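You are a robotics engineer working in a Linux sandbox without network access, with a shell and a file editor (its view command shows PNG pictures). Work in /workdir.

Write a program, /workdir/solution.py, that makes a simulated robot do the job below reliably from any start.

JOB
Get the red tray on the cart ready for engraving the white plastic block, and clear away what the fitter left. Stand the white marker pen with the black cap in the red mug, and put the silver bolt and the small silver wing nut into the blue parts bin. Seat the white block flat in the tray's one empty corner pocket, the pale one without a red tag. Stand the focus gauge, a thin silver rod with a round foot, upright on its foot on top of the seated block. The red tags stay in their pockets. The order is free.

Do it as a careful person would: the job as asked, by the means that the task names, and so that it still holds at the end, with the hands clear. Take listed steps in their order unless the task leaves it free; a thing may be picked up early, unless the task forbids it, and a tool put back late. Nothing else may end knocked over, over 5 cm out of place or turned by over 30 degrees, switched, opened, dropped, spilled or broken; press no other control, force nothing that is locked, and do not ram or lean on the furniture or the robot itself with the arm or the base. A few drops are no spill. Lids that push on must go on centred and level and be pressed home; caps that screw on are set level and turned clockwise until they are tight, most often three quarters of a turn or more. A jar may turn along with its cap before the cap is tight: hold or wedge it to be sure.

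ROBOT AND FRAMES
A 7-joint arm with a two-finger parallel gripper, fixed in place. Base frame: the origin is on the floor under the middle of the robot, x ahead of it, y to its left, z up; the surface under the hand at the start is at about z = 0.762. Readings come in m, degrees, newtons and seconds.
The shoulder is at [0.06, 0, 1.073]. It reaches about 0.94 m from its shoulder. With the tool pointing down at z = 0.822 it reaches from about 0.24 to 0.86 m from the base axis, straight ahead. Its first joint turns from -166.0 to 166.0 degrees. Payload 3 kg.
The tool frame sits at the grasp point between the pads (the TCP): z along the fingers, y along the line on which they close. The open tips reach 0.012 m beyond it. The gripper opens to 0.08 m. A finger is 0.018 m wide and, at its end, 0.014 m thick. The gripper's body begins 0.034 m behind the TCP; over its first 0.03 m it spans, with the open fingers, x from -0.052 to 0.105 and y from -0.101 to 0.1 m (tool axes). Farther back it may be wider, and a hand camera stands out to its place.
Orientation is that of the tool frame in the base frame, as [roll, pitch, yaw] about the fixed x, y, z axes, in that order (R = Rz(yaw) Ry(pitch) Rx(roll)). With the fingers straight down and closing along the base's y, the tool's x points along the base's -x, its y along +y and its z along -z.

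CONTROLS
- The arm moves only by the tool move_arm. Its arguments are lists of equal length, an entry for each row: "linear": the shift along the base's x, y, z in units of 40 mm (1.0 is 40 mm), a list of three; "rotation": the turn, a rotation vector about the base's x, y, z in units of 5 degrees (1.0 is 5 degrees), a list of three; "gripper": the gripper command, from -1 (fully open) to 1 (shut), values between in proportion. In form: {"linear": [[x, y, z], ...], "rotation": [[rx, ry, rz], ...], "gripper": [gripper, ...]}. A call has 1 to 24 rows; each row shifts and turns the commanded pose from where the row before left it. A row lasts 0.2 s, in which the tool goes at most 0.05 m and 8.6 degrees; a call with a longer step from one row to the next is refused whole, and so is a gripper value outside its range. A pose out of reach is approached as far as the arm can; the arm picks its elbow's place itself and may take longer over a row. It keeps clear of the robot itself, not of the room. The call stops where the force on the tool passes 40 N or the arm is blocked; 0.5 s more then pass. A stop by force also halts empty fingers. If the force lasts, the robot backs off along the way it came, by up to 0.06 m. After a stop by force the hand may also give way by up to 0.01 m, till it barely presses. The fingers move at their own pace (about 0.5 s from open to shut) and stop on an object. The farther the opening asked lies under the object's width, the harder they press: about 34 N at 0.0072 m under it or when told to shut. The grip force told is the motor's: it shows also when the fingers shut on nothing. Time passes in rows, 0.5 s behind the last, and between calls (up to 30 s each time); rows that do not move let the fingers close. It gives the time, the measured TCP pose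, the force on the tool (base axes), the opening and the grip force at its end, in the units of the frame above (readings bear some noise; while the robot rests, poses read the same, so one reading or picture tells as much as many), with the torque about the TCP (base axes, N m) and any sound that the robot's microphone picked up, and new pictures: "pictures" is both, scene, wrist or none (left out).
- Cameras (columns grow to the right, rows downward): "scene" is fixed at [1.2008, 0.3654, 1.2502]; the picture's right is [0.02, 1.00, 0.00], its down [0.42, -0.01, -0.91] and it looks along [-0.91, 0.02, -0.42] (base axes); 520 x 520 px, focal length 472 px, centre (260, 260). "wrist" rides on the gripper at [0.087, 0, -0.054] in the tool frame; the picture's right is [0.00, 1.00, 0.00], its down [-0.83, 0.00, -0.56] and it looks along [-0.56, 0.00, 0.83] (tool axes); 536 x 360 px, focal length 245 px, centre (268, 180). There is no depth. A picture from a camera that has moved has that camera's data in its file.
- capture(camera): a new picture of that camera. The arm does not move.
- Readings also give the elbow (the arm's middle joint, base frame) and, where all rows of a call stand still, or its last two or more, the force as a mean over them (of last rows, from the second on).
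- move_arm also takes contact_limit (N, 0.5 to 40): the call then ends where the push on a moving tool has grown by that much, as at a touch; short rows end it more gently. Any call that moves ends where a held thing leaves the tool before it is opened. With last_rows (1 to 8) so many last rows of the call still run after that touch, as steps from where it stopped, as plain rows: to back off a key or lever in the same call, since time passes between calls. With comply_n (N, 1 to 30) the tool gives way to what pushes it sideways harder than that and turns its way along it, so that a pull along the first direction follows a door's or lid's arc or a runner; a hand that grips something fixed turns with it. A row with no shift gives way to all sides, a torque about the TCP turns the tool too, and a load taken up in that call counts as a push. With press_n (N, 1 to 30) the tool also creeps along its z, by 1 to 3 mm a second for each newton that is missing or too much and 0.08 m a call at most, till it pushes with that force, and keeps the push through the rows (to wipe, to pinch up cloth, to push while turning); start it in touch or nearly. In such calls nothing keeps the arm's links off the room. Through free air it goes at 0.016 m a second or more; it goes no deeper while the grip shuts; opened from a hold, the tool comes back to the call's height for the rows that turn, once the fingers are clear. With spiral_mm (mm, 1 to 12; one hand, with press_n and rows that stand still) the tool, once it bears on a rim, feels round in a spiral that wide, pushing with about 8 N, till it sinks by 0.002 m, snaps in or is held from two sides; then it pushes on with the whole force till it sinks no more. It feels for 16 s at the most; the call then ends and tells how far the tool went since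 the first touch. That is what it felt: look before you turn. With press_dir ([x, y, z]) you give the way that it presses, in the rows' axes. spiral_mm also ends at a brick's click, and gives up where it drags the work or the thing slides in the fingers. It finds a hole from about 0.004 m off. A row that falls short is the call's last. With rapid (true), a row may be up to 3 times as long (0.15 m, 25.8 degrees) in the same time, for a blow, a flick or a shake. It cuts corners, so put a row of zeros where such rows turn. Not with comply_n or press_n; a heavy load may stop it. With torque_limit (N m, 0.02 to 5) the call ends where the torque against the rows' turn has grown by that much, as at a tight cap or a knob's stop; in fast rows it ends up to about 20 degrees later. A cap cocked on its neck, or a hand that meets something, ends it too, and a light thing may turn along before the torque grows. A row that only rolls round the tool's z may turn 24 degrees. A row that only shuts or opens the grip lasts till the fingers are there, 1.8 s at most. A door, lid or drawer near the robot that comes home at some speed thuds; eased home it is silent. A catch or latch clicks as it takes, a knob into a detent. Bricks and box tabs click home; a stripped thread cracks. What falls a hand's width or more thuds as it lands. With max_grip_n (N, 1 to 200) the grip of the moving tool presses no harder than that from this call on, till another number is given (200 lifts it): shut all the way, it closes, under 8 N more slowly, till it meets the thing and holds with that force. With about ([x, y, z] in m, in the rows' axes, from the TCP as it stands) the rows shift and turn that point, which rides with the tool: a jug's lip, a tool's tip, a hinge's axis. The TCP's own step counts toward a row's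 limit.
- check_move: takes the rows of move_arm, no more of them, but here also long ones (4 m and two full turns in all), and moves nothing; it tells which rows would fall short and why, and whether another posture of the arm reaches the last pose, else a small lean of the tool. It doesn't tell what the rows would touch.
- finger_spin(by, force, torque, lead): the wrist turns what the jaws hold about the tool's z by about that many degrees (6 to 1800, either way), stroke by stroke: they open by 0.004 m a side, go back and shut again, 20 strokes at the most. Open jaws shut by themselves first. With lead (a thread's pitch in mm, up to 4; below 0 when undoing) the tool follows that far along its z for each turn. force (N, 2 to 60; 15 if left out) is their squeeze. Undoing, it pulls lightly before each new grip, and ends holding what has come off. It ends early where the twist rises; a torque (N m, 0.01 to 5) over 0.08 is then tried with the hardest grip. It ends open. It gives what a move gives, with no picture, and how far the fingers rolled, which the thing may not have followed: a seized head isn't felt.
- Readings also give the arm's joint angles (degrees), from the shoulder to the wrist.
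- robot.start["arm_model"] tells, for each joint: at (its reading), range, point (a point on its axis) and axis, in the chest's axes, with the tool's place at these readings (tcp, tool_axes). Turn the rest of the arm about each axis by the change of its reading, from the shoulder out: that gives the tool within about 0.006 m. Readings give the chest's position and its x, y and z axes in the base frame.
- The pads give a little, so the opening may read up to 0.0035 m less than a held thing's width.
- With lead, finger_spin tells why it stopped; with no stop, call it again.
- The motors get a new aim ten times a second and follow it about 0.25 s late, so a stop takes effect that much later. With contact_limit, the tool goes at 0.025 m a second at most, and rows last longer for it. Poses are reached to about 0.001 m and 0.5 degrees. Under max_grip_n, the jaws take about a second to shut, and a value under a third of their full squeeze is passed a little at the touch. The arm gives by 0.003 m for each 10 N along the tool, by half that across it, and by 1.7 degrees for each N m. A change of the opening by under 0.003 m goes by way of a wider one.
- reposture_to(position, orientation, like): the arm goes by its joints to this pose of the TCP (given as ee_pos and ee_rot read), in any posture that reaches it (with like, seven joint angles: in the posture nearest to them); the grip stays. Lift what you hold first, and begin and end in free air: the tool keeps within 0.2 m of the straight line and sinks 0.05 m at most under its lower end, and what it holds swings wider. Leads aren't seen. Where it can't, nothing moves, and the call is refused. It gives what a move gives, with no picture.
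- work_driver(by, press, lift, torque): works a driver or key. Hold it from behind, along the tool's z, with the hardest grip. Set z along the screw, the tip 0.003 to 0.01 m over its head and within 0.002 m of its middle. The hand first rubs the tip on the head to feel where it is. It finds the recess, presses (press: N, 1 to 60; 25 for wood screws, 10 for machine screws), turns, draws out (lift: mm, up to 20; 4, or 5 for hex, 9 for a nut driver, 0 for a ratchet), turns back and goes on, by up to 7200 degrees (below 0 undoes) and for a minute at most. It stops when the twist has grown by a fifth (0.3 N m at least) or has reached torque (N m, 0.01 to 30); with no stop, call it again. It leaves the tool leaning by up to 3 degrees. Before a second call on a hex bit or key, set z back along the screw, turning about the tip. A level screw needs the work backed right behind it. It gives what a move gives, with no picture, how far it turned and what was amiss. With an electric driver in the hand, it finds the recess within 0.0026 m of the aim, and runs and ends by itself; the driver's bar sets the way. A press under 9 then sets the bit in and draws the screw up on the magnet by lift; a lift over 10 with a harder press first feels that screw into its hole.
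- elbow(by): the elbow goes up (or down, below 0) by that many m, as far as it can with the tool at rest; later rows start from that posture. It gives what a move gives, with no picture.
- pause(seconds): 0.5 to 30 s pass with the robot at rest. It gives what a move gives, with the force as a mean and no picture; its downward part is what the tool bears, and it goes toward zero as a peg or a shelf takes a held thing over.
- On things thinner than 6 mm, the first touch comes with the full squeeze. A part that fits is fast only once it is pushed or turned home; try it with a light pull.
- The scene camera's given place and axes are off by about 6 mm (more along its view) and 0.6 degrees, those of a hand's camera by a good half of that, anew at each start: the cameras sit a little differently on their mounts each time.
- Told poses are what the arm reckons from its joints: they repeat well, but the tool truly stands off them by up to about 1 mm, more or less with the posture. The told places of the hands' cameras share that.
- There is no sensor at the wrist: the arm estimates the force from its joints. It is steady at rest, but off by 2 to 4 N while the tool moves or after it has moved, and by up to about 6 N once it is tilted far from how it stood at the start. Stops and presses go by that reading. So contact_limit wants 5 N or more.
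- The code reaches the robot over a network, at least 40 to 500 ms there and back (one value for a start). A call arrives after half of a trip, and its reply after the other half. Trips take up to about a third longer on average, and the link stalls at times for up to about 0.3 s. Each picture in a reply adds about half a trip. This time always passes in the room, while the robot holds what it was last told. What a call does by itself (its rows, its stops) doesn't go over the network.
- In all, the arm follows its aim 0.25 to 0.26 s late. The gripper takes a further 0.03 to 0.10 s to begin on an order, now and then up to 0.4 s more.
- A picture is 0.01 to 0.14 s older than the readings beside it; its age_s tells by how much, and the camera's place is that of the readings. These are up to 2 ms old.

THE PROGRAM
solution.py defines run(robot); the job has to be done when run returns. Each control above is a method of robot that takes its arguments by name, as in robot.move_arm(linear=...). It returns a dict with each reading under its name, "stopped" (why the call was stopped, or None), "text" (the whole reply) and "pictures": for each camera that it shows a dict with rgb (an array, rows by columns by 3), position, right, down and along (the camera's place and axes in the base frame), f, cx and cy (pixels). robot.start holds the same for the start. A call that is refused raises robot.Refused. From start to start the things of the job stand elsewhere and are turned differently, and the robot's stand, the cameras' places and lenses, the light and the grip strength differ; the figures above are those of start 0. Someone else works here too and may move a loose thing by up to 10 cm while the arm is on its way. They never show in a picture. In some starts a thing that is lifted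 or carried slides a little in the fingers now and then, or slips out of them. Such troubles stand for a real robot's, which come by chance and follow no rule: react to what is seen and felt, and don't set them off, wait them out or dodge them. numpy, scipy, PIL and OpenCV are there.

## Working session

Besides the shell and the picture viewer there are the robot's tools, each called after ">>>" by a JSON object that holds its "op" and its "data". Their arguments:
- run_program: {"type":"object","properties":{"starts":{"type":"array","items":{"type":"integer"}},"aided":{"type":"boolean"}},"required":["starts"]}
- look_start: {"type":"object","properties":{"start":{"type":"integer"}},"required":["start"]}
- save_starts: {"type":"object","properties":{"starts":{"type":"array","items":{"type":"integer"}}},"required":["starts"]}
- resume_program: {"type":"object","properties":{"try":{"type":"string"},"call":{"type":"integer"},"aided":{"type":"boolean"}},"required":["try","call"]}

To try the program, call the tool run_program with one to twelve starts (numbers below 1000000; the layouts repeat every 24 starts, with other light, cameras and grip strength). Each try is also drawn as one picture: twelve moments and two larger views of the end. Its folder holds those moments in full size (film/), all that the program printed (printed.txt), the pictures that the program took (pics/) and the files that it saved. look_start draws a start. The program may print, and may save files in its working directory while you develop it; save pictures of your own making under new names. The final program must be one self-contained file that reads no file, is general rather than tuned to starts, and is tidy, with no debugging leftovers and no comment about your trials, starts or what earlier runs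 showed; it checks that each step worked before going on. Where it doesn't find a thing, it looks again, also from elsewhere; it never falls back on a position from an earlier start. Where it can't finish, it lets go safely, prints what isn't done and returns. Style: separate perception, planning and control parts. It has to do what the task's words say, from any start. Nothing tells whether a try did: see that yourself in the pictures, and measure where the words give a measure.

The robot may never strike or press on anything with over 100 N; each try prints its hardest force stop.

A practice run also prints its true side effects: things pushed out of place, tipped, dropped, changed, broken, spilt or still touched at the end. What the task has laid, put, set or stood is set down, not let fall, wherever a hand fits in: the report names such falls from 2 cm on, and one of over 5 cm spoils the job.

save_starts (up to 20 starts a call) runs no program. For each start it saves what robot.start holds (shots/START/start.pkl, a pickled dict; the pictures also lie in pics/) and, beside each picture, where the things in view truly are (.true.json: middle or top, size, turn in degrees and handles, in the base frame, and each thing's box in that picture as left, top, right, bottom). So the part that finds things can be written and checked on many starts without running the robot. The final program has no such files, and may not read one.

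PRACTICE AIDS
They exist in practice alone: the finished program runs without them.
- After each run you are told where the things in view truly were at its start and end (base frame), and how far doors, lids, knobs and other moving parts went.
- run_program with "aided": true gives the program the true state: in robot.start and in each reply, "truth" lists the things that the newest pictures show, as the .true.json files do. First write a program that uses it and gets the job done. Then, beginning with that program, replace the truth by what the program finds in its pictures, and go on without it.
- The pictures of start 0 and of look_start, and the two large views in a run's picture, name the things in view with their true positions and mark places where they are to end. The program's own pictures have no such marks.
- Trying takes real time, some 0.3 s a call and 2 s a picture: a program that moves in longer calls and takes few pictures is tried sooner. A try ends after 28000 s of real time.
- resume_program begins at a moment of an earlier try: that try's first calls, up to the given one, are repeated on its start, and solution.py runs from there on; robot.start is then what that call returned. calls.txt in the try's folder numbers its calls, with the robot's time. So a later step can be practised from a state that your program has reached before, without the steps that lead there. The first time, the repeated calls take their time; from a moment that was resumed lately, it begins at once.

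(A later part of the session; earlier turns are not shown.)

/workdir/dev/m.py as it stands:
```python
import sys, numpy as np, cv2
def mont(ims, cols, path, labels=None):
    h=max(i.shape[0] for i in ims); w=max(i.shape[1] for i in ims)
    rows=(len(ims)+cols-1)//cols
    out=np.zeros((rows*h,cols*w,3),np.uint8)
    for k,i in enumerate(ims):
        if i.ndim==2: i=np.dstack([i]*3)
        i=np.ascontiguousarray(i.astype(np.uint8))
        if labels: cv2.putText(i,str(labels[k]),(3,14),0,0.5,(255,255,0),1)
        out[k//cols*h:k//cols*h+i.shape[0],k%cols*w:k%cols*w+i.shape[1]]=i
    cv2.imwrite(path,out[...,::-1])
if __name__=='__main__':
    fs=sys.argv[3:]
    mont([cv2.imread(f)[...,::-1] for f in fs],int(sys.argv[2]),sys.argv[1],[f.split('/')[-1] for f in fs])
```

```bash
cd /workdir/dev; cat src/2_plan.py
```

```text
# ======================================================================================
# Planning
# ======================================================================================

class Kinematics:
    """The arm's joints, from the model that the robot tells at the start."""

    STRETCHED_ELBOW = 28.0
    ROOM_WEIGHTS = (1, 1, 1, 2.5, 1, 1, 0.8)

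    def __init__(self, start):
        model = start["arm_model"]
        chest = Pose(start["chest position"], np.transpose(start["chest axes"]))
        self.at = np.radians(model["at"])
        self.limits = np.radians(model["range"])
        self.limits[3, 0] = np.radians(self.STRETCHED_ELBOW)
        self.points = chest.apply(model["point"])
        self.axes = unit(np.array(model["axis"]) @ chest.R.T)
        self.tool = chest @ Pose(model["tcp"], np.transpose(model["tool_axes"]))
        self.shoulder = self.points[1]

    def azimuth(self, point):
        return heading(point - self.shoulder)

    def radius(self, point):
        return float(np.hypot(*(point - self.shoulder)[:2]))

    def point_at(self, azimuth, radius, z):
        return np.append(self.shoulder[:2] + radius * turn(Z, azimuth)[:2, 0], z)

    def forward(self, q):
        """For rows of joint angles (radians): tool places and turns, joint points and axes."""
        R, p = np.tile(np.eye(3), (len(q), 1, 1)), np.zeros((len(q), 3))
        points, axes = [], []
        for point, axis, angle in zip(self.points, self.axes, (q - self.at).T):
            points.append(R @ point + p)
            axes.append(R @ axis)
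            R = R @ turn(axis, np.degrees(angle))
            p = points[-1] - R @ point
        return R @ self.tool.p + p, R @ self.tool.R, np.stack(points, 1), np.stack(axes, 1)

    def solve(self, poses):
        """Elbow-up joint angles for tool poses, and the degrees left to the nearest joint limit.

        The slack is negative where the pose is out of reach.
        """
        goal_p, goal_R = np.array([pose.p for pose in poses]), np.array([pose.R for pose in poses])
        azimuths = np.array([self.azimuth(pose.p) for pose in poses])
        twists = np.array([split_turn(pose.R)[1] for pose in poses])
        q = np.radians(np.tile([0.0, 25.0, 0.0, 105.0, 0.0, 50.0, 0.0], (len(poses), 1)))
        q[:, 0] = np.radians(azimuths)
        q[:, 6] = np.radians(wrap(azimuths - twists + 45) - 45)
        for _ in range(40):
            p, R, points, axes = self.forward(q)
            twist = Rotation.from_matrix(goal_R @ R.transpose(0, 2, 1)).as_rotvec()
            error = np.hstack([goal_p - p, 0.3 * twist])
            J = np.concatenate([np.cross(axes, p[:, None] - points), 0.3 * axes], 2).transpose(0, 2, 1)
            drift = -0.3 * q * [0, 0, 1, 0, 0.2, 0, 0]
            wanted = error[..., None] - J @ drift[..., None]
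            damped = J @ J.transpose(0, 2, 1) + 2e-5 * np.eye(6)
            step = drift + (J.transpose(0, 2, 1) @ np.linalg.solve(damped, wanted))[..., 0]
            step /= np.maximum(np.abs(step).max(1, keepdims=True) / 0.3, 1)
            q = np.clip(q + step, *self.limits.T)
        room = np.degrees(np.minimum(q - self.limits[:, 0], self.limits[:, 1] - q))
        slack = (room * self.ROOM_WEIGHTS).min(1)
        return q, np.where(np.linalg.norm(error, axis=1) < 0.002, slack, -1.0)

    def wrist_balls(self, q):
        """Centres and radii of balls that cover the wrist and the forearm."""
        _, _, points, axes = (part[0] for part in self.forward(q[None]))
        wrist, across, back = points[5], axes[5], -axes[4]
        places = [(0, 0, 0.052), (0.04, 0, 0.052), (0.08, 0, 0.050), (0.075, 0.06, 0.045),
                  (0.06, 0.12, 0.050), (0.02, 0.19, 0.060), (0, 0.26, 0.060)]
        return np.array([wrist + a * across + b * back for a, b, _ in places]), np.array(places)[:, 2]


def split_turn(R):
    """A tool's turn as a tilt away from straight down (rotation vector) and a heading."""
    axis = np.cross(-Z, R[:, 2])
    tilt = unit(axis) * np.arctan2(np.linalg.norm(axis), -R[2, 2])
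    return tilt, heading(-Rotation.from_rotvec(-tilt).apply(R[:, 0]))


@dataclass
class Load:
    """The thing in the hand, its pose in the tool frame, and the opening that holds it."""
    name: str
    in_tool: Pose
    width: float


@dataclass
class Option:
    """A tool pose to choose from, the fingers' opening there, how unwelcome it is, and the load it has.

    The tool comes straight down from a hover, after a look from there or from a little farther back.
    """
    tool: Pose
    opening: float
    cost: float
    load: Load
    hover: float
    back: float = 0.0

    @property
    def above(self):
        return self.tool.raised(self.hover)

    @property
    def lookout(self):
        return Pose(self.above.p - self.back * unit(self.tool.R[:, 2] * (1, 1, 0)), self.tool.R)


@dataclass
class Hold:
    """In a thing's frame: where the pads take it, what they close along, and what is to point up."""
    point: np.ndarray
    axis: np.ndarray
    width: float
    cost: float = 0.0
    up: np.ndarray = None
    tip_clearance: float = 0.0015


PEN_LEAN = 18.0
HOLDS = {
    "block": [Hold(shift * X, Y, BLOCK_SIZE[1], 60 * abs(shift), Z, 0.0055) for shift in (0, 0.012, -0.012)] + [
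        Hold(NONE, X, BLOCK_SIZE[0], 3.0, Z, 0.0055)],
    "gauge": [Hold(TAB.p, Y, TAB_SIZE[1], 0.0, Z), Hold(TAB.p, TAB.R[:, 0], 0.011, 1.0, Z)] + [
        Hold(TAB.p, turn(Z, across) @ Y, 0.011, 1.2, Z) for across in (30, -30, 60, -60)],
    "pen": [Hold(end * along * X, Y, 2 * PEN_RADIUS, cost, turn(Y, -end * PEN_LEAN) @ (end * X))
            for end in (1, -1) for along, cost in ((0.047, 0.0), (0.054, 0.5))],
    "bolt": [Hold(along * X, axis, 0.009, cost) for axis in (Y, Z)
             for along, cost in ((-0.008, 0.0), (0.004, 0.7), (0.016, 1.5))] + [Hold(NONE, X, 0.057, 2.0)],
    "nut": [Hold(0.016 * Z, X, 0.037), Hold(0.005 * Z, Y, 0.013, 2.0), Hold(0.009 * Z, Z, 0.012, 3.0)] + [
        Hold(0.005 * Z, turn(Z, across) @ Y, 0.016, 2.5) for across in (40, -40)],
}
PITCHES = (0, 10, -10, 18, -18, 25, -25, 33, -33, 40, 47)
MAX_TILT = 62.0


def tilt(fingers, down=-Z):
    return np.degrees(np.arccos(np.clip(fingers @ down, -1, 1)))


def grasp_options(name, scene, homeward):
    """Ways to take a thing as it rests; if homeward, only such as let it be turned for its home.

    The pads turn the thing into line as they close, so the fingers may come askew.
    """
    thing = scene.pose_of(name)
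    base = thing.apply(surface(SOLIDS[name], 0.01))[:, 2].min()
    options = []
    for hold, side, pitch in product(HOLDS[name], (90, -90), PITCHES):
        point, axis = thing.apply(hold.point), thing.R @ hold.axis
        square = hand_turn(heading(axis) + side, pitch)
        later = tilt(square[:, 2], -thing.R @ hold.up) if homeward and hold.up is not None else 0
        if abs(axis[2]) > 0.45 or later > MAX_TILT:
            continue
        R_held = Rotation.align_vectors([axis * (1, 1, 0)], [axis])[0].as_matrix() @ thing.R
        held = Pose(point - R_held @ hold.point, R_held)
        thin, flat = hold.width < 0.02, point[2] - base < 0.005
        for skew in (0, 15, -15, 30, -30, 45, -45) if thin else (0, 10, -10):
            R = turn(Z, skew) @ square
            opening = min(hold.width + 0.022 + FINGER_WIDTH * np.tan(np.radians(abs(skew))), MAX_OPENING)
            tips = finger_tips(opening) @ R.T
            lowest = max(base, scene.floor(point + tips, name).max()) + hold.tip_clearance - tips[:, 2].min()
            if lowest - point[2] < 0.017 and (skew == 0 or opening < MAX_OPENING):
                place = np.append(point[:2], max(point[2], lowest))
                cost = hold.cost + (pitch / (20 if flat else 35)) ** 2 + (later / 35) ** 2 + abs(skew) / (15 if thin else 6)
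                load = Load(name, Pose(place, square).inverse() @ held, hold.width)
                options.append(Option(Pose(place, R), opening, cost, load, hover=0.14))
    return options


def bin_options(load, bin_pose):
    """Low releases over the bin's front half, the bolt ahead of the nut.

    The bin is narrower than the hand with its camera. So the hand is pitched until a side wall
    passes under the camera's stalk, and rolled until the palm clears the low front wall.
    """
    wanted = -0.048 if load.name == "bolt" else -0.028
    opening = min(load.width + 0.012, MAX_OPENING)
    return [Option(bin_pose @ Pose((-side * 0.037, along, height), hand_turn(90 - side * 90, pitch, -side * 8)),
                   opening, 250 * (height - 0.039) + 30 * abs(along - wanted) + abs(pitch - 20) / 20, load, hover=0.17)
            for side, pitch, along, height in product(
                (1, -1), (20, 10), (-0.048, -0.038, -0.028), (0.039, 0.042, 0.046, 0.051, 0.056))]


def wall_options(bin_pose, push):
    """Grips on the top of the bin's side walls, to push it along. On the trailing wall it cannot tip."""
    return [Option(bin_pose @ Pose((side * 0.0725, along, BIN_SIZE[2] - 0.012), hand_turn(yaw, pitch)), 0.03,
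                   20 * abs(along) + abs(pitch) / 20 + 2 * side * unit(push) @ bin_pose.R[:, 0],
                   Load("bin", LEVEL, 0.005), hover=0.05)
            for side, along, yaw, pitch in product((1, -1), (0, 0.05, -0.05), (90, -90), (0, 18, -18))]


def mug_options(load, mug):
    """The pen's long end down on the mug's floor, its top leaning away from the hand."""
    grip = load.in_tool.inverse()
    end = -np.sign(grip.p[0])
    tip = Pose(end * PEN_LENGTH / 2 * X, turn(Z, 90 - end * 90))
    options = []
    for lean, azimuth in product((PEN_LEAN, PEN_LEAN / 2), range(0, 360, 15)):
        offset = (MUG_HEIGHT - MUG_FLOOR) / 2 * np.tan(np.radians(lean))
        place = Pose(mug.p, turn(Z, azimuth)) @ Pose(
            (offset, 0, MUG_FLOOR + PEN_RADIUS * np.sin(np.radians(lean))), turn(Y, 90 - lean))
        options.append(Option(place @ tip.inverse() @ grip, load.width + 0.016, 2 - 2 * lean / PEN_LEAN, load,
                              hover=0.125, back=0.06))
    return options


def resting_options(load, poses):
    """The held thing at any of the poses."""
    opening = min(load.width + (0.024 if load.name == "gauge" else 0.012), MAX_OPENING)
    return [Option(pose @ load.in_tool.inverse(), opening, 0.0, load, hover=0.035) for pose in poses]


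@dataclass
class Errand:
    """A thing to be carried to its home, or else to a spot on the tray where it is easier to take."""
    name: str
    spot: Pose = None

    @property
    def target(self):
        return "tray" if self.spot else HOMES[self.name]

    def places(self, load, scene):
        """Ways to set the held thing down."""
        target, up = scene.pose_of(self.target), BLOCK_SIZE[2] / 2 * Z
        if self.spot:
            return resting_options(load, [self.spot])
        if self.name == "block":
            return resting_options(load, [scene.pocket @ Pose(up, turn(Z, yaw)) for yaw in (0, 180)])
        if self.name == "gauge":
            yaws = range(0, 360, 15) if scene.is_home("block") else ()
            return resting_options(load, [Pose(target.p + up, turn(Z, yaw)) for yaw in yaws])
        return mug_options(load, target) if self.name == "pen" else bin_options(load, target)


class Planner:
    """Chooses tool poses and routes that are in reach and clear of the things on the cart."""

    MIN_CLEARANCE, GOOD_CLEARANCE, ROUTE_CLEARANCE = 0.004, 0.020, 0.025
    MIN_SLACK, GOOD_SLACK = 4.0, 20.0
    BIN_PUSH = 0.038

    def __init__(self, kinematics, scene):
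        self.kinematics, self.scene = kinematics, scene
        self.hand_points = surface(HAND_SOLIDS, 0.007)
        self.failed = []

    def supposing(self, name, pose):
        """A planner for the time when a thing is at another pose, or with None in the hand."""
        planner = copy(self)
        planner.scene = scene = copy(self.scene)
        scene.things = {other: place for other, place in {**scene.things, name: pose}.items() if place}
        return planner

    def clearance(self, option, q):
        """The least gap of hand, wrist and load on the straight way down to an option."""
        scene, name = self.scene, option.load.name
        under = ("block",) if scene.over("block", BLOCK_SIZE, option.tool.p) else ()
        hand = option.tool.apply(self.hand_points)
        touching = [option.tool.apply(surface(finger_solids(option.opening), 0.007))]
        if name not in scene.things:
            touching.append((option.tool @ option.load.in_tool).apply(surface(SOLIDS[name], 0.007)))
        balls, radii = self.kinematics.wrist_balls(q)
        gaps = [hand[:, 2] - scene.floor(hand, name), balls[:, 2] - radii - CART_Z]
        for height in (0.0, 0.015, 0.035, 0.06, 0.09, 0.12):
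            gaps += [scene.gaps(hand + height * Z), scene.gaps(balls + height * Z) - radii,
                     scene.gaps(np.vstack(touching) + height * Z, (name, *under))]
            least = min(map(np.min, gaps))
            if least < self.MIN_CLEARANCE:
                break
        return least

    def slack_costs(self, poses):
        """Joint angles for tool poses, and a cost that rises near the joints' limits."""
        q, slack = self.kinematics.solve(poses)
        return q, np.where(slack < self.MIN_SLACK, np.inf, 2 * np.maximum(1 - slack / self.GOOD_SLACK, 0))

    def failures(self, tool):
        """How often a pose much like this one has been tried in vain."""
        return sum(tool.distance(other) < 0.03 and tool.angle(other) < 25 for other in self.failed)

    def ranked(self, options, now):
        """Yields the options that are in reach and clear, with their full costs, the best first."""
        if not options:
            return
        q, tight = self.slack_costs([option.tool for option in options] + [option.lookout for option in options])
        costs = tight.reshape(2, -1).max(0) + [
            option.cost + now.angle(option.tool) / 200 + 2 * self.failures(option.tool) for option in options]
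        checked = []
        for i in np.argsort(costs)[:np.isfinite(costs).sum()]:
            while checked and checked[0].cost <= costs[i]:
                yield checked.pop(0)
            clearance = self.clearance(options[i], q[i])
            if clearance >= self.MIN_CLEARANCE:
                checked.append(replace(options[i], cost=costs[i] + 2 * max(0, 1 - clearance / self.GOOD_CLEARANCE)))
                checked.sort(key=lambda option: option.cost)
        yield from checked

    def carries(self, errand, now):
        """A few grasps for an errand, each with the way to set the thing down, the best pair first."""
        options = grasp_options(errand.name, self.scene, homeward=not errand.spot)
        carrying, pairs = self.supposing(errand.name, None), []
        for grasp in islice(self.ranked(options, now), 30):
            place = next(carrying.ranked(errand.places(grasp.load, self.scene), grasp.tool), None)
            pairs += [(grasp, place)] if place else []
            if len(pairs) == 6:
                break
        return sorted(pairs, key=lambda pair: pair[0].cost + pair[1].cost)

    def errands(self, name, now):
        """Yields the errand straight home, and then detours by spots from which a way leads home."""
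        yield Errand(name)
        thing, tray, detours = self.scene.pose_of(name), self.scene.pose_of("tray"), []
        height = TRAY_SIZE[2] + thing.p[2] - thing.apply(surface(SOLIDS[name], 0.01))[:, 2].min()
        for x, yaw in product((0.0, -0.6), range(0, 360, 30)):
            spot = Pose(tray.apply((x * self.scene.corner[0], 0.6 * self.scene.corner[1], height)), turn(Z, yaw) @ thing.R)
            pairs = self.supposing(name, spot).carries(Errand(name), now)
            if pairs and spot.distance(thing) > 0.03:
                detours.append((pairs[0][0].cost + pairs[0][1].cost, Errand(name, spot)))
        yield from (errand for _, errand in sorted(detours, key=lambda detour: detour[0])[:8])

    def push_to_free(self, name):
        """A small shift of the bin away from a thing that lies beside it, if there is room for one."""
        scene = self.scene
        bin_pose, half = scene.pose_of("bin"), np.divide(BIN_SIZE, 2)
        beside = bin_pose.local(scene.pose_of(name).p) * (1, 1, 0)
        away = bin_pose.R @ (np.clip(beside, -half, half) - beside)
        inside = [other for other, pose in scene.things.items() if scene.over("bin", BIN_SIZE, pose.p)]
        if name not in inside and np.linalg.norm(away) < 0.09:
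            for askew in (0, 30, -30):
                push = turn(Z, askew) @ unit(away) * self.BIN_PUSH
                if scene.gaps(bin_pose.apply(WALLS["bin"]) + push, (name, *inside)).min() > self.MIN_CLEARANCE:
                    return push
        return None

    def viewpoints(self, name, target, height, aside, now):
        """Yields tool poses at a height over the cart whose camera sees a thing's place from ever other sides.

        The camera aims so far aside of the place, to see past a load.
        """
        inward = unit((self.kinematics.shoulder - target) * (1, 1, 0))
        tools, sights, costs = [], [], []
        for yaw, pitch, short in product(range(0, 360, 30), (-4, 8, 20, 32), (0, 0.05, 0.1, 0.17)):
            camera = Pose((CART_Z + height) * Z, hand_turn(yaw, pitch)) @ CAMERA_IN_TOOL
            aim = camera.p + camera.R[:, 2] * (target[2] - camera.p[2]) / camera.R[2, 2]
            camera.p += target + short * inward + aside * camera.R[:, 0] - aim
            tools.append(camera @ CAMERA_IN_TOOL.inverse())
            sights.append(unit(camera.p - target))
            costs.append(abs(pitch - 8) / 30 + 10 * short)
        sights = np.array(sights)
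        costs += self.slack_costs(tools)[1] + 6 * self.scene.hidden(target, sights, name)
        while np.isfinite(costs).any():
            best = np.argmin(costs + [now.angle(tool) / 150 for tool in tools])
            now = tools[best]
            costs += 4 * np.maximum(1 - np.linalg.norm(sights - sights[best], axis=1) / 0.6, 0)
            costs[best] = np.inf
            yield now

    def swing(self, start, goal, last_joint, steps=16):
        """Poses on an arc round the shoulder, turning the way that the last joint allows."""
        kin = self.kinematics
        goal_joint = np.degrees(kin.solve([goal])[0][0, 6])
        ends = []
        for pose, joint in ((start, last_joint), (goal, goal_joint)):
            azimuth = kin.azimuth(pose.p)
            tilt, twist = split_turn(turn(Z, -azimuth) @ pose.R)
            ends.append([azimuth, kin.radius(pose.p), pose.p[2], wrap(twist + joint) - joint, *tilt])
        return [Pose(kin.point_at(azimuth, radius, z),
                     turn(Z, azimuth) @ Rotation.from_rotvec(tilt).as_matrix() @ hand_turn(twist))
                for azimuth, radius, z, twist, *tilt in np.linspace(*ends, steps + 1)]

    def route(self, start, goal, last_joint, opening, load=None):
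        """Up, across and down, no higher than it takes to pass over all things."""
        points = [self.hand_points[::3], surface(finger_solids(opening), 0.01)]
        if load:
            points.append(load.in_tool.apply(surface(SOLIDS[load.name], 0.01)))
        points = np.vstack(points)
        arc = self.swing(start, goal, last_joint)
        floor = CART_Z + TRAY_SIZE[2]
        for height in np.arange(min(start.p[2], goal.p[2]), 1.3, 0.015):
            across = [Pose((*pose.p[:2], max(pose.p[2], height)), pose.R) for pose in arc]
            swept = (pose.apply(points) for pose in across)
            if all(min(self.scene.gaps(part).min(), part[:, 2].min() - floor) >= self.ROUTE_CLEARANCE for part in swept):
                return across + [goal]
        raise Trouble("no clear route")
```

```bash
cd /workdir/dev; cat src/3_control.py src/4_job.py; cat pre.py wrap.py
```

```text
# ======================================================================================
# Control
# ======================================================================================

class Setback(Trouble):
    """Something went amiss that another attempt may get over."""


class Slipped(Exception):
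    """The thing in the hand has slipped out."""


class Arm:
    """Moves the tool and the fingers, and keeps the newest readings."""

    SHIFT_UNIT, TURN_UNIT, MAX_ROWS = 0.04, 5.0, 24
    FAST, CARRY, GENTLE, SLOW, CREEP = 0.04, 0.03, 0.02, 0.01, 0.004
    TURN_STEP = 7.5
    TOUCH, PUSH = 6.0, 15.0
    EMPTY = 0.003

    def __init__(self, robot):
        self.robot = robot
        self.command = -1.0
        self.load = None
        self._read(robot.start)

    def _read(self, reply):
        self.pose = Pose(reply["ee_pos"], Rotation.from_euler("xyz", reply["ee_rot"], degrees=True).as_matrix())
        self.joints = np.array(reply["joint angles"])
        self.opening = reply["opening"]
        if self.load and self.opening < self.EMPTY:
            name, self.load = self.load.name, None
            raise Slipped(f"the {name} slipped out of the fingers")
        return reply

    def _ask(self, control, **arguments):
        try:
            return getattr(self.robot, control)(**arguments)
        except self.robot.Refused as refusal:
            raise Setback(f"the robot refused {control}: {refusal}") from None

    def _act(self, control, **arguments):
        return self._read(self._ask(control, **arguments))

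    def _rows(self, poses):
        steps = list(zip([self.pose] + poses, poses))
        return dict(
            linear=[((b.p - a.p) / self.SHIFT_UNIT).tolist() for a, b in steps],
            rotation=[(Rotation.from_matrix(b.R @ a.R.T).as_rotvec(degrees=True) / self.TURN_UNIT).tolist()
                      for a, b in steps],
            gripper=[self.command] * len(steps))

    def _paced(self, path, step):
        """One pose a row along the path, easing in and out."""
        path = [self.pose] + path
        marks = np.cumsum([0] + [max(a.distance(b) / step, a.angle(b) / self.TURN_STEP, 1e-6)
                                 for a, b in zip(path, path[1:])])
        strides = np.array([0.5] + [1.0] * int(marks[-1]) + [0.5])
        poses = []
        for at in np.interp(np.cumsum(strides) / strides.sum() * marks[-1], marks, range(len(path))):
            i = min(int(at), len(path) - 2)
            a, b = path[i:i + 2]
            twist = Rotation.from_matrix(b.R @ a.R.T).as_rotvec() * (at - i)
            poses.append(Pose(a.p + (b.p - a.p) * (at - i), Rotation.from_rotvec(twist).as_matrix() @ a.R))
        return poses

    def can_follow(self, path):
        return "would fall short" not in self._ask("check_move", **self._rows(path))

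    def follow(self, path, step=FAST, feel=None):
        """Goes along the poses. It stops where it feels a given force, and tells whether it did."""
        poses = self._paced(path, min(step, self.CARRY) if self.load else step)
        limit = dict(contact_limit=feel) if feel else {}
        for first in range(0, len(poses), self.MAX_ROWS):
            part = poses[first:first + self.MAX_ROWS]
            reply = self._act("move_arm", **self._rows(part), **limit)
            if reply["stopped"] and feel:
                return True
            if reply["stopped"] or self.pose.distance(part[-1]) > 0.008 or self.pose.angle(part[-1]) > 4:
                raise Setback(f"the arm did not get there ({reply['stopped'] or 'out of reach'})")
        return False

    def reposture(self, pose, joints):
        """Goes by the joints, where no straight way leads to the pose."""
        self._act("reposture_to", position=pose.p.tolist(), like=joints.tolist(),
                  orientation=Rotation.from_matrix(pose.R).as_euler("xyz", degrees=True).tolist())

    def raise_elbow(self):
        """The elbow drifts sideways as the arm travels; the plans reckon with it up."""
        if abs(self.joints[2]) > 15:
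            self._act("elbow", by=0.2)

    def set_opening(self, opening):
        self.load = None
        self.command = float(np.clip(1 - 2 * opening / MAX_OPENING, -1, 1))
        self._act("move_arm", **self._rows([self.pose]))

    def picture(self, camera):
        """A picture, taken once the arm has come to rest."""
        self._act("pause", seconds=0.5)
        return self._ask("capture", camera=camera)["pictures"][camera]


class Pilot:
    """Takes the tool from pose to pose along planned routes."""

    def __init__(self, arm, planner):
        self.arm, self.planner = arm, planner

    def reaches(self, first, *others):
        """Whether the robot agrees that it can go over to a pose, and on to the others."""
        arm = self.arm
        return arm.can_follow(self.planner.swing(arm.pose, first, arm.joints[6]) + list(others))

    def reachable(self, option):
        return self.reaches(option.tool.raised(0.14), option.lookout, option.above, option.tool)

    def rise(self, height):
        """Straight up, till the tool is at least so high over the cart."""
        missing = CART_Z + height - self.arm.pose.p[2]
        if missing > 0.005:
            self.arm.follow([self.arm.pose.raised(missing)])

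    def travel(self, goal):
        arm = self.arm
        path = self.planner.route(arm.pose, goal, arm.joints[6], arm.opening, arm.load)
        if arm.can_follow(path):
            arm.follow(path)
        else:
            height = max(pose.p[2] for pose in path) + 0.06
            self.rise(height - CART_Z)
            above = goal.raised(height - goal.p[2])
            arm.reposture(above, np.degrees(self.planner.kinematics.solve([above])[0][0]))
            arm.follow([goal])
        arm.raise_elbow()


# ======================================================================================
# The job
# ======================================================================================

@contextmanager
def reporting():
    """Prints what went wrong in a step, and lets the work go on after it."""
    try:
        yield
    except Trouble as trouble:
        print(trouble)


class Scout:
    """Takes the wrist camera round the cart and keeps the scene up to date."""

    # Heights of the tool over the cart for looking at a thing. All are above the tallest thing.
    HEIGHTS = dict(tray=0.21, bin=0.30, mug=0.23)
    CLOSE_HEIGHT, SURVEY_HEIGHT, LOAD_HEIGHT = 0.165, 0.33, 0.07
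    SEARCH_RADIUS = 0.13

    def __init__(self, pilot):
        self.pilot, self.arm, self.planner = pilot, pilot.arm, pilot.planner
        self.scene, self.kinematics = self.planner.scene, self.planner.kinematics
        self.mount = LEVEL
        self.surveyed = {}

    def view(self, picture, load=None):
        """A picture from the wrist, without what the fingers and a load cover."""
        tool = self.arm.pose
        covers = [tool.apply(solid.surface(1)) for solid in finger_solids(self.arm.opening) + knuckles(self.arm.opening)]
        if load:
            covers += [(tool @ load.in_tool).apply(solid.surface(0.01)) for solid in SOLIDS[load.name]]
        return View(picture, self.mount, covers)

    def look(self):
        return self.view(self.arm.picture("wrist"), self.arm.load)

    def views_of(self, name, point, count=3):
        """Pictures of a place from several sides."""
        height, aside = self.HEIGHTS.get(name, self.CLOSE_HEIGHT), 0.0
        if self.arm.load:
            height, aside = height + self.LOAD_HEIGHT, 0.08
        self.pilot.rise(min(height, self.CLOSE_HEIGHT + self.LOAD_HEIGHT))
        views = []
        for tool in islice(self.planner.viewpoints(name, point, height, aside, self.arm.pose), 4 * count):
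            if len(views) < count and self.pilot.reaches(tool):
                with reporting():
                    self.pilot.travel(tool)
                    views.append(self.look())
        return views

    def overview(self, azimuth):
        """Pictures from high up, looking down on the cart to either side of an azimuth."""
        side, views = np.sign(self.kinematics.azimuth(self.arm.pose.p) - azimuth) or 1, []
        for towards, radius in zip(azimuth + side * np.linspace(44, -44, 5), cycle((0.52, 0.40))):
            place = self.kinematics.point_at(towards, radius, CART_Z + self.SURVEY_HEIGHT)
            with reporting():
                self.pilot.travel(Pose(place, hand_turn(towards, 25)))
                views.append(self.look())
        return views

    def measure_tray(self, point, earlier=()):
        """Looks at the tray round a point from all sides, which also calibrates the camera."""
        views = self.views_of("tray", point, 4)
        found = self.scene.sightings("tray", views, point, 0.2)
        if not found or found[0].score < self.scene.SURE["tray"]:
            raise Trouble("the tray was not found")
        self.mount = self.scene.note_tray([*views, *earlier], found[0].pose)
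        return views

    def survey(self):
        """Finds the tray, and takes the pictures in which all the other things are first sought."""
        scene, ahead = self.scene, self.kinematics.point_at(0, 0.3, CART_Z)
        guess = scene.sightings("tray", [View(self.arm.picture("scene"))], ahead, 0.9)[0].pose.p
        overviews = self.overview(self.kinematics.azimuth(guess))
        for point in [guess] + [found.pose.p for found in scene.sightings("tray", overviews, ahead, 0.9)[:2]]:
            with reporting():
                tray_views = self.measure_tray(point, overviews)
                break
        tray = scene.pose_of("tray")
        middle = self.kinematics.point_at(self.kinematics.azimuth(tray.p), 0.45, CART_Z)
        self.surveyed = dict.fromkeys(("bin", "mug", "block", "gauge"), (overviews, middle, 0.5))
        self.surveyed.update(dict.fromkeys(("pen", "bolt", "nut"), (tray_views, tray.p, 0.24)))

    def inspect(self, name, point):
        """Seeks a thing round a point in close views. What shows unclearly or off to the side is looked at anew."""
        for least in (0.7, 0.85, 1.0):
            found = self.scene.best_sighting(name, self.views_of(name, point), point, self.SEARCH_RADIUS)
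            belief = self.scene.belief(name, found) if found else 0
            if belief < least:
                break
            if belief >= 1 and np.hypot(*(found.pose.p - point)[:2]) < 0.05:
                self.scene.note(name, found.pose)
                return True
            point = found.pose.p
        return False

    def search_cart(self, name, first):
        """Seeks a thing all over the cart, beginning near a point."""
        azimuth = self.kinematics.azimuth(self.scene.pose_of("tray").p)
        places = [self.kinematics.point_at(azimuth + offset, radius, CART_Z)
                  for radius, step in ((0.36, 30), (0.55, 20), (0.74, 15)) for offset in range(-60, 46, step)]
        if not any(self.inspect(name, point) for point in sorted(places, key=lambda p: np.linalg.norm(p - first))):
            self.scene.things.pop(name, None)

    def update(self, *needed):
        """Looks for the things in doubt, and for needed ones that are missing.

        With a load in the hand, a long search for a thing that is not needed is put off.
        """
        scene = self.scene
        if scene.leads.pop("tray", None):
            self.measure_tray(scene.things["tray"].p)
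        for name in scene.SURE:
            if name in self.surveyed:
                found = scene.sightings(name, *self.surveyed.pop(name))
                scene.leads[name] = distinct([one.pose.p for one in found], 0.05)
            if name in scene.leads or (name in needed and name not in scene.things):
                leads = scene.leads.pop(name, [])
                if any(self.inspect(name, point) for point in leads):
                    continue
                if self.arm.load and name not in needed:
                    scene.leads[name] = leads
                else:
                    self.search_cart(name, leads[0] if leads else self.arm.pose.p)

    def confirm(self, view, names):
        """Checks the known poses of things against a picture. Gives those that are now in doubt."""
        moved = [name for name in names if name in self.scene.things and self.scene.seems_moved(name, view)]
        for name in moved:
            self.scene.doubt(name)
        return moved


class Handler:
    """Picks things up and sets them down, with a look before each approach."""

    TALL_THINGS = ("bin", "mug", "gauge")
    LOW, LIFT = 0.05, 0.05

    def __init__(self, scout):
        self.scout, self.pilot, self.arm = scout, scout.pilot, scout.arm
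        self.planner, self.scene = scout.planner, scout.scene
        self.unmoved = {}
        self.bin_pushed = False

    def choose_grasp(self, name):
        """An errand that gets the thing nearer its home, and the grasp for it."""
        for errand in self.planner.errands(name, self.arm.pose):
            for grasp, place in self.planner.carries(errand, self.arm.pose):
                if self.pilot.reachable(grasp) and self.pilot.reachable(place):
                    return errand, grasp
        return None, None

    def choose_place(self, errand):
        for place in islice(self.planner.ranked(errand.places(self.arm.load, self.scene), self.arm.pose), 8):
            if self.pilot.reachable(place):
                return place
        raise Trouble(f"there is no clear way to set the {errand.name} down")

    def check(self, view, names):
        """Breaks off if a thing seems to have moved, unless a close look has just found it where it was."""
        scene = self.scene
        names = [name for name in names if name in scene.things
                 and not (name in self.unmoved and self.unmoved[name].distance(scene.things[name]) < 0.004)]
        moved = self.scout.confirm(view, names)
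        self.unmoved.update({name: scene.things[name] for name in moved})
        if moved:
            raise Setback(f"the {' and the '.join(moved)} may have been moved")

    def pick(self, grasp):
        arm, name = self.arm, grasp.load.name
        arm.set_opening(grasp.opening)
        self.pilot.travel(grasp.lookout)
        self.check(self.scout.look(), {name, *self.TALL_THINGS})
        arm.follow([grasp.tool.raised(self.LOW)])
        self.check(self.scout.look(), [name])
        arm.follow([grasp.tool.raised(0.025)])
        arm.follow([grasp.tool], arm.SLOW, feel=arm.TOUCH)
        self.unmoved.clear()
        if arm.pose.distance(grasp.tool) < 0.004:
            arm.set_opening(0)
        if abs(arm.opening - grasp.load.width) > 0.0045 or arm.command < 1:
            self.planner.failed.append(grasp.tool)
            self.scene.doubt(name)
            arm.set_opening(grasp.opening)
            raise Setback(f"the fingers missed the {name}")
        arm.load = Load(name, arm.pose.inverse() @ grasp.tool @ grasp.load.in_tool, arm.opening)
        del self.scene.things[name]
        arm.follow([arm.pose.raised(self.LIFT)], arm.GENTLE)

    def approach(self, errand, place):
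        """Brings the load over its place, and checks there both the place and how the load sits in the hand."""
        arm, load = self.arm, self.arm.load
        self.pilot.travel(place.lookout)
        picture = arm.picture("wrist")
        if errand.target != "bin":
            load.in_tool = find_in_hand(load.name, self.scout.view(picture), arm.pose, load.in_tool)
        self.check(self.scout.view(picture, load), {errand.target, *self.TALL_THINGS})
        place = self.choose_place(errand)
        if arm.pose.angle(place.tool) > 10:
            self.pilot.travel(place.above)
        arm.follow([place.above], arm.GENTLE)
        return place

    def release(self, opening):
        """Lets go, and expects the thing where it was held."""
        arm, load = self.arm, self.arm.load
        self.scene.things[load.name] = arm.pose @ load.in_tool
        self.scene.doubt(load.name)
        self.unmoved.clear()
        arm.set_opening(opening)
        arm.follow([arm.pose.raised(0.04)], arm.GENTLE)

    def put(self, errand):
        """Sets the load down: onto a floor that it feels, or low over the bin's."""
        arm = self.arm
        for _ in range(4):
            place = self.choose_place(errand)
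            try:
                place = self.approach(errand, place)
                if not arm.follow([place.tool.raised(0.015)], arm.SLOW, feel=arm.TOUCH):
                    arm.follow([place.tool.raised(0 if errand.target == "bin" else -0.008)], arm.CREEP, feel=arm.TOUCH)
                if arm.pose.p[2] - place.tool.p[2] < 0.01:
                    return self.release(place.opening)
                self.scene.doubt(errand.target)
                print(f"the {errand.name} met something on its way down")
            except Setback as setback:
                print(setback)
            self.planner.failed.append(place.tool)
            self.scout.update(errand.target)
        raise Setback(f"the {errand.name} could not be set down")

    def put_back(self, grasp):
        """Frees the hand safely: the load goes back to where it was taken, or else straight down."""
        arm = self.arm
        self.planner.failed.append(grasp.tool)
        with reporting():
            self.pilot.travel(grasp.tool.raised(self.LIFT))
        with reporting():
            arm.follow([arm.pose.raised(grasp.tool.p[2] - 0.005 - arm.pose.p[2])], arm.SLOW, feel=arm.TOUCH)
        self.release(grasp.opening)

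    def make_room(self, name):
        """Pushes the bin a little away from a thing beside which the hand does not fit, but only once."""
        arm, scene = self.arm, self.scene
        push = None if self.bin_pushed else self.planner.push_to_free(name)
        grips = () if push is None else self.planner.ranked(wall_options(scene.things["bin"], push), arm.pose)
        grip = next((grip for grip in grips if self.pilot.reaches(grip.above, grip.tool)), None)
        if grip is None:
            raise Trouble(f"there is no clear way to take the {name} where it is")
        arm.set_opening(grip.opening)
        self.pilot.travel(grip.above)
        scene.doubt("bin")
        scene.doubt(name)
        if not arm.follow([grip.tool], arm.SLOW, feel=arm.TOUCH):
            self.bin_pushed = True
            arm.set_opening(0)
            with reporting():
                arm.follow([Pose(arm.pose.p + push, arm.pose.R)], arm.SLOW, feel=arm.PUSH)
            arm.set_opening(grip.opening)
        arm.follow([arm.pose.raised(grip.hover)], arm.GENTLE)

    def carry_home(self, name):
        """One attempt. It ends with an empty hand, and with a lead to the thing wherever it is."""
        errand, grasp = self.choose_grasp(name)
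        if grasp is None:
            return self.make_room(name)
        try:
            try:
                self.pick(grasp)
                self.put(errand)
            finally:
                if self.arm.load:
                    self.put_back(grasp)
        except Slipped as slip:
            self.arm.set_opening(MAX_OPENING / 2)
            way_back = (grasp.tool.p - self.arm.pose.p) * (1, 1, 0)
            below = np.append(self.arm.pose.p[:2], CART_Z)
            self.scene.leads[name] = [below + unit(way_back) * min(back, np.linalg.norm(way_back)) for back in (0.07, 0.2)]
            self.scene.doubt("gauge")
            raise Setback(slip) from None


class Job:
    """Brings each thing home in turn. What is in the way of one may be gone in the next round."""

    ROUNDS, ATTEMPTS = 3, 8
    STEPS = dict(bolt="the bolt in the bin", nut="the wing nut in the bin", pen="the pen in the mug",
                 block="the block in the pocket", gauge="the gauge on the block")

    def __init__(self, robot):
        self.scene = Scene()
        self.pilot = Pilot(Arm(robot), Planner(Kinematics(robot.start), self.scene))
        self.scout = Scout(self.pilot)
        self.handler = Handler(self.scout)

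    def bring_home(self, name):
        """Tries till the thing has been seen at its home."""
        scene = self.scene
        for attempt in count():
            try:
                self.scout.update(name, HOMES[name])
                if scene.is_home(name) or attempt >= self.ATTEMPTS or (name == "gauge" and not scene.is_home("block")):
                    return
                self.handler.carry_home(name)
                if scene.is_home("gauge"):
                    scene.doubt("gauge")
            except Setback as setback:
                print(setback)
                if attempt >= self.ATTEMPTS:
                    return

    def run(self):
        with reporting():
            self.scout.survey()
            for _, name in product(range(self.ROUNDS), self.STEPS):
                with reporting():
                    self.bring_home(name)
            self.pilot.rise(Scout.CLOSE_HEIGHT)
        left = [step for name, step in self.STEPS.items() if not self.scene.is_home(name)]
        print("Not done: " + "; ".join(left) if left else "All done.")


def run(robot):
    Job(robot).run()
import os as _os
_os.environ['OMP_NUM_THREADS']=_os.environ['OPENBLAS_NUM_THREADS']='1'
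import cv2 as _cv; _cv.setNumThreads(1)


# ---- dev logging ----
import pickle as _pk, time as _t
_N={'marker pen':'pen','red mug':'mug','bolt':'bolt','parts bin':'bin','wing nut':'nut','white plastic block':'block','focus gauge':'gauge','red tray corner pocket':'pocket'}
_MID=dict(bin=(0,0,.0625),mug=(.0195,0,.0485),block=(0,0,0),gauge=(0,0,.036),pen=(0,0,0),bolt=(0,0,.0015),nut=(0,0,.0095))
_L=dict(pics=[],events=[]); _T={}; _H=set()
_P=lambda p:(p.p.copy(),p.R.copy())
def _err(n,pose):
    if n not in _T: return '?'
    return f"{np.linalg.norm(pose.apply(_MID[n])-_T[n]['centre'])*1000:.0f}"
def _ev(kind,scene,**k): _L['events'].append(dict(kind=kind,things={n:_P(p) for n,p in scene.things.items()},corner=scene.corner,truth=dict(_T),**k))
def _picture(s,camera):
    s._read(s.robot.pause(seconds=0.5)); r=s.robot.capture(camera=camera)
    new={_N[x['name']]:x for x in r.get('truth',[]) if x['name'] in _N}
    for n,x in new.items():
        if n in _T and n not in _H and n!='pocket':
            d=np.linalg.norm(np.subtract(x['centre'],_T[n]['centre']))
            if d>.004: print(f'!!MOVED {n} {d*1000:.0f}mm!!',end='')
    _T.update(new)
    return r['pictures'][camera]
Arm.picture=_picture
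_view=Scout.view
def _v(s,picture,load=None):
    v=_view(s,picture,load); v.idx=len(_L['pics'])
    _L['pics'].append(dict(picture=picture,tool=_P(s.arm.pose),opening=s.arm.opening,load=load and (load.name,_P(load.in_tool),load.width))); _L['mount']=_P(s.mount)
    return v
Scout.view=_v
_bs=Scene.best_sighting
def _b(s,name,views,centre,radius):
    f=_bs(s,name,views,centre,radius)
    _ev('inspect',s,name=name,idx=[v.idx for v in views],centre=centre,result=f and (_P(f.pose),f.score))
    print(f"<{name} {f.score:.2f} e{_err(name,f.pose)}"+(f" t{np.degrees(np.arccos(np.clip(f.pose.R[2,2],-1,1))):.0f}" if f.pose.R[2,2]<.995 else '')+'>' if f else f'<{name} none>',end='')
    return f
Scene.best_sighting=_b
_sm=Scene.seems_moved
def _s(s,name,view):
    m=_sm(s,name,view); _ev('confirm',s,name=name,idx=[view.idx],result=m)
    if m: print(f'[doubt {name} e{_err(name,s.things[name])}]',end='')
    return m
Scene.seems_moved=_s
_fh=find_in_hand
def find_in_hand(name,view,tool,in_tool):
    r=_fh(name,view,tool,in_tool); _L['events'].append(dict(kind='hand',name=name,idx=[view.idx],prior=_P(in_tool),result=_P(r),truth=dict(_T)))
    print(f'(hand {name} d{r.distance(in_tool)*1000:.1f} a{r.angle(in_tool):.1f} e{_err(name,tool@in_tool)}>{_err(name,tool@r)})',end='')
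    return r
_nt=Scene.note_tray
def _n(s,views,tray):
    m=_nt(s,views,tray); _ev('tray',s,name='tray',idx=[v.idx for v in views])
    if 'pocket' in _T: print('pocket',((s.pocket.p-_T['pocket']['top'])*1000).round(1),end=' ')
    return m
Scene.note_tray=_n
_pick=Handler.pick
_G=[0]
def _p(s,g):
    _G[0]=g.load.name
    print(f"\nPICK {g.load.name} w{g.load.width*1000:.0f} p{np.degrees(np.arcsin(g.tool.R[2,0])):.0f}",end=' '); return _pick(s,g)
Handler.pick=_p
_so=Arm.set_opening
def _o(s,o):
    if o==0: _H.add(_G[0])
    _so(s,o)
    if o==0: print(f'g{s.opening*1000:.1f} ',end='')
Arm.set_opening=_o
_rd=Arm._read
def _rr(s,reply):
    if s.load and reply['opening']<s.load.width-.002: print(f"(open {s.load.width*1000:.1f}>{reply['opening']*1000:.1f} {(reply.get('stopped') or '')[8:17]})",end='')
    return _rd(s,reply)
Arm._read=_rr
_rp=Arm.reposture
def _r(s,*a): print('REPOSTURE',end=' '); return _rp(s,*a)
Arm.reposture=_r
_run=run
def run(robot):
    try: _run(robot)
    finally: _pk.dump(_L,open('log.pkl','wb')); print('pics',len(_L['pics']),'cpu',round(_t.process_time()),'MB',__import__('resource').getrusage(0).ru_maxrss//1024)
```

```bash
cd /workdir/dev; cat bench.py; cat showc.py; cat fitshape.py; ls ../runs | tail -50
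```

```text
# true and false scores of the small things on logged close views. usage: bench.py TAG names [code]
from ev import *
import h
from multiprocessing import Pool
for a in sys.argv[3:]: exec(a,vars(h))
NS=sys.argv[2].split(',')
def job(r):
    L=Log(r); out=[]; falses=0; seen={}
    for i,e in enumerate(L.events):
        if e['kind']!='inspect' or not e['idx'] or L.pics[e['idx'][0]]['load']: continue
        V=None
        for n in NS:
            if n not in e['truth']: continue
            c=np.array(e['truth'][n]['centre']); d=np.hypot(*(c-e['centre'])[:2]); S=L.scene(e); id=f'{L.name[1:3]}s{L.name.split("start")[1]}:{i}'
            where=lambda P:'bin' if S.over('bin',BIN_SIZE,P.p) else 'home' if S.is_home(n,P) else 'tray' if S.over('tray',TRAY_SIZE,P.p) else 'cart'
            if e['name']==n and d<.07:
                key=(n,*np.round(c,2)); seen[key]=seen.get(key,0)+1
                if seen[key]>6: continue
                V=V or L.views(e); F=S.sightings(n,V,c,.012,True); F=S.settled(n,V,F)
                f=max([f for f in F if terr(n,f.pose,e)<8],key=lambda f:f.score,default=None)
                out.append((n,True,where(Pose(c)),id,f.score if f else 0,f and (f.pose.p,f.pose.R),r,i))
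            elif 'nofalse' not in sys.argv[1] and 'bin' in S.things and e['name'] in HOMES and i%3==0 and falses<6*len(NS):
                falses+=1; V=V or L.views(e); F=[f for f in S.sightings(n,V,e['centre'],.09,True) if terr(n,f.pose,e)>35]; F=S.settled(n,V,F)
                f=max(F,key=lambda f:f.score,default=None)
                if f: out.append((n,False,where(f.pose),id,f.score,(f.pose.p,f.pose.R),r,i))
    return out
if __name__=='__main__':
    t0=time.time()
    with Pool(2) as p: R=sum(p.map(job,sorted(logs(),key=lambda r:-os.path.getsize(r+'/log.pkl')),1),[])
    pickle.dump(R,open(f'/tmp/bench_{sys.argv[1]}.pkl','wb'))
    for n in NS:
        for t in(True,False):
            for w in('tray','cart','bin','home'):
                Q=sorted([x for x in R if x[:3]==(n,t,w)],key=lambda x:x[4]*(1 if t else -1))
                if Q: print(n,'TRUE ' if t else 'false',w,len(Q),f'med {np.median([x[4] for x in Q]):.2f} |',' '.join(f'{x[4]:.2f}@{x[3]}' for x in Q[:7]))
    print(f'{time.time()-t0:.0f}s')
from fitshape import *
n,tag,t=sys.argv[1],sys.argv[2],sys.argv[3]=='T'
R=sorted([x for x in pickle.load(open(f'/tmp/bench_{tag}.pkl','rb')) if x[0]==n and x[1]==t and x[5]],key=lambda x:x[4]*(1 if t else -1))
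R=[x for x in R if x[3] in sys.argv[4].split(',')] if len(sys.argv)>4 else R[:8]
ims=[];lab=[]
for x in R:
    L=Log(x[6]); e=L.events[x[7]]; P=Pose(*x[5]); V=L.views(e); L.scene(e).shade(V,n)
    for v in V:
        rgb=v.rgb; s=sighting(n,[v],P)
        v.rgb=np.clip(rgb*1.5,0,255).astype('u1'); a=crop(v,SHAPES[n],P,130)
        r=abs(v._ridges('metal')); v.rgb=np.dstack([v.colours[...,METAL]*.7,r*255,(v.depth<.3)*120]).astype('u1'); b=crop(v,Shape(1).line(*SHAPES[n].edges[:2,0]) if 0 else SHAPES[n],P,130)
        ims.append(np.hstack([a,b])); lab.append(f'{x[3]} {x[4]:.2f} v{s.match:.2f}')
mont(ims,6,'a.png',lab)
from ev import *
import h
def cropview(v,P,hw=60):
    u=v.pixels(v.pose.local(P.p)); x0,y0=max(int(u.real)-hw,0),max(int(u.imag)-hw,0); sl=(slice(y0,y0+2*hw),slice(x0,x0+2*hw))
    if min(v.depth[sl].shape)<20: return None
    v.edges={k:e[sl].copy() for k,e in v.edges.items()}; v.colours=v.colours[sl].copy(); v.depth=v.depth[sl].copy(); v.rgb=v.rgb[sl].copy()
    v.depth[[0,-1]]=-9; v.depth[:,[0,-1]]=-9; v.centre-=x0+1j*y0; v.maps={}; v.faces=lambda p,m:np.ones(len(p),bool); return v
def cases(n,tag='base',hw=60):
    R=[x for x in pickle.load(open(f'/tmp/bench_{tag}.pkl','rb')) if x[0]==n and x[1] and x[5]]; out=[]
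    for r in sorted({x[6] for x in R}):
        L=Log(r)
        for x in R:
            if x[6]==r:
                e=L.events[x[7]]; P=Pose(*x[5]); V=L.views(e); L.scene(e).shade(V,n); V=[v for v in(cropview(v,P,hw) for v in V) if v]
                out.append([x[3],x[2],V,P])
    return out
def refit(n,C,spread=PROPPED):
    for c in C: c[3]=refine(SHAPES[n],c[2],c[3],Pose(c[3].p),spread if c[3].R[2,2]<.99 else SLIDING)
def scores(n,C): return np.array([sighting(n,c[2],c[3]).score for c in C])
def optimise(n,C,make,par,steps,rounds=4):
    def val(p): SHAPES[n]=make(**p); return np.log(scores(n,C)+.02).mean()
    for k in range(rounds):
        best=val(par)
        for key,st in steps.items():
            for sg in(1,-1):
                moved=False
                while True:
                    p=dict(par); p[key]=round(p[key]+sg*st,5); v=val(p)
                    if v>best+.001: best,par,moved=v,p,True
                    else: break
                if moved: break
        val(par); refit(n,C); print(k,f'{np.exp(best)-.02:.3f} {np.exp(val(par))-.02:.3f}',par,flush=True)
    return par
011_start11
011_start13
011_start17
011_start18
011_start19
011_start20
011_start21
011_start22
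012_start37
012_start42
012_start43
012_start46
013_start42
013_start46
014_start25
014_start26
014_start27
014_start28
014_start29
014_start46
015_start26
015_start30
015_start31
015_start32
015_start33
015_start34
015_start35
015_start36
016_start38
016_start39
016_start40
016_start41
016_start44
016_start45
016_start47
016_start48
016_start59
016_start70
017_start24
017_start49
017_start50
017_start51
017_start52
017_start53
017_start54
017_start55
017_start56
017_start57
017_start58
017_start60
```

```bash
cd /workdir/dev; export OMP_NUM_THREADS=1 OPENBLAS_NUM_THREADS=1; cat ev.py | head -60; cat h.py | head -20; timeout 570 python bench.py base2 nut
```

```text
from h import *
class Log:
    def __init__(s,r):
        s.r=r if '/' in r else '/workdir/runs/'+r; d=pickle.load(open(s.r+'/log.pkl','rb')); s.pics,s.events=d['pics'],d['events']; s.mount=Pose(*d['mount']); s.name=s.r.split('/')[-1]
    def view(s,i):
        e=s.pics[i]; tool=Pose(*e['tool']); c=[tool.apply(b.surface(1)) for b in finger_solids(e['opening'])+knuckles(e['opening'])]
        if e['load']: c+=[(tool@Pose(*e['load'][1])).apply(b.surface(.01)) for b in SOLIDS[e['load'][0]]]
        v=View(e['picture'],s.mount,c); v.tool=tool; v.rgb=e['picture']['rgb']; return v
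    def views(s,e): return [s.view(i) for i in e['idx']]
    def scene(s,e):
        S=Scene(); S.things={n:Pose(*p) for n,p in e['things'].items()}; S.corner=e['corner']; return S
def logs(pat='0[1-9]*'): return [r for r in sorted(glob.glob('/workdir/runs/'+pat)) if os.path.exists(r+'/log.pkl')]
def terr(n,pose,e): return np.linalg.norm(pose.apply(MID[n])-e['truth'][n]['centre'])*1000 if n in e['truth'] else -1
if __name__=='__main__':
    L=Log(sys.argv[1])
    if len(sys.argv)==2: print(' '.join(f"{i}:{e['kind'][:4]}-{e['name']}" for i,e in enumerate(L.events) if e['kind']!='confirm' or e['result'])); sys.exit()
    ims=[];lab=[]
    for a in sys.argv[2].split(','):
        e=L.events[int(a)]; n=e['name']
        for v in L.views(e):
            P=v.tool@Pose(*e['result']) if e['kind']=='hand' else Pose(*e['result'][0]) if e['kind']=='inspect' else Pose(*e['things'][n])
            if len(sys.argv)>3: ims.append(draw(v.rgb.copy(),v,SHAPES[n],P))
            else: ims.append(crop(v,SHAPES[n],P,300))
            lab.append(f"{a} {e['kind']} {n}")
    mont(ims,3 if len(sys.argv)>3 else 6,'/workdir/dev/a.png',lab)
import sys,glob,pickle,time,os
sys.path.insert(0,'/workdir/dev')
from m import mont
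for _f in sorted(glob.glob('/workdir/dev/src/[0-3]*.py')): exec(compile(open(_f).read(),_f,'exec'))
cv2.setNumThreads(1)
np.set_printoptions(suppress=True,linewidth=200)
NAMES={'marker pen':'pen','red mug':'mug','bolt':'bolt','parts bin':'bin','wing nut':'nut','white plastic block':'block','focus gauge':'gauge','red tray corner pocket':'pocket'}
MID=dict(bin=(0,0,.0625),mug=(.0195,0,.0485),block=(0,0,0),gauge=(0,0,.036),pen=(0,0,0),bolt=(0,0,.0015),nut=(0,0,.0095),tray=(0,0,0.0035))
def truths(lst): return {NAMES[x['name']]:x for x in lst if x['name'] in NAMES}
def true_pose(n,x):
    R=turn(Z,x['yaw'])@RESTS[n][0].R
    return Pose(np.array(x['centre'])-R@MID[n],R)
def true_tray(t): return Pose(t['top'],turn(Z,t['yaw']))@Pose((-0.124,0.094,-0.004))
def draw(img,view,shape,pose,k=1,col=(0,255,0)):
    q=view.pose.inverse()@pose; P,N,F=(a[0] for a in trace(shape.edges,q.R[None],q.p[None])); u=view.pixels(P)
    for a,f in zip(u,F):
        if f and abs(a)<3000: cv2.circle(img,(int(round((a.real+.5)*k-.5)),int(round((a.imag+.5)*k-.5))),1,col,-1)
    return img
def crop(view,shape,pose,size=260,more=()):
    q=view.pose.inverse()@pose; P,N,F=(a[0] for a in trace(shape.edges,q.R[None],q.p[None])); u=view.pixels(P)
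nut TRUE  tray 50 med 0.37 | 0.26@17s50:7 0.30@15s33:7 0.31@17s58:7 0.31@16s59:7 0.32@14s27:7 0.32@17s51:7 0.32@16s39:7
nut TRUE  cart 16 med 0.37 | 0.29@12s46:30 0.30@14s46:138 0.32@14s46:56 0.35@12s46:23 0.35@14s46:53 0.36@17s50:24 0.36@12s46:37
nut TRUE  bin 48 med 0.32 | 0.21@17s58:25 0.22@16s44:25 0.22@17s54:25 0.22@15s33:25 0.23@17s60:31 0.23@16s48:25 0.23@17s56:25
nut false tray 66 med 0.17 | 0.24@17s52:6 0.23@15s30:6 0.22@17s51:6 0.21@14s29:6 0.21@12s43:6 0.21@17s24:6 0.21@14s28:6
nut false cart 85 med 0.15 | 0.22@17s60:57 0.21@14s26:45 0.21@15s35:3 0.20@10s0:24 0.20@14s29:3 0.19@12s46:63 0.19@17s55:3
nut false bin 13 med 0.18 | 0.22@16s47:30 0.20@10s9:3 0.20@12s42:27 0.19@15s35:54 0.18@17s60:15 0.18@17s57:3 0.18@15s31:33
331s
```

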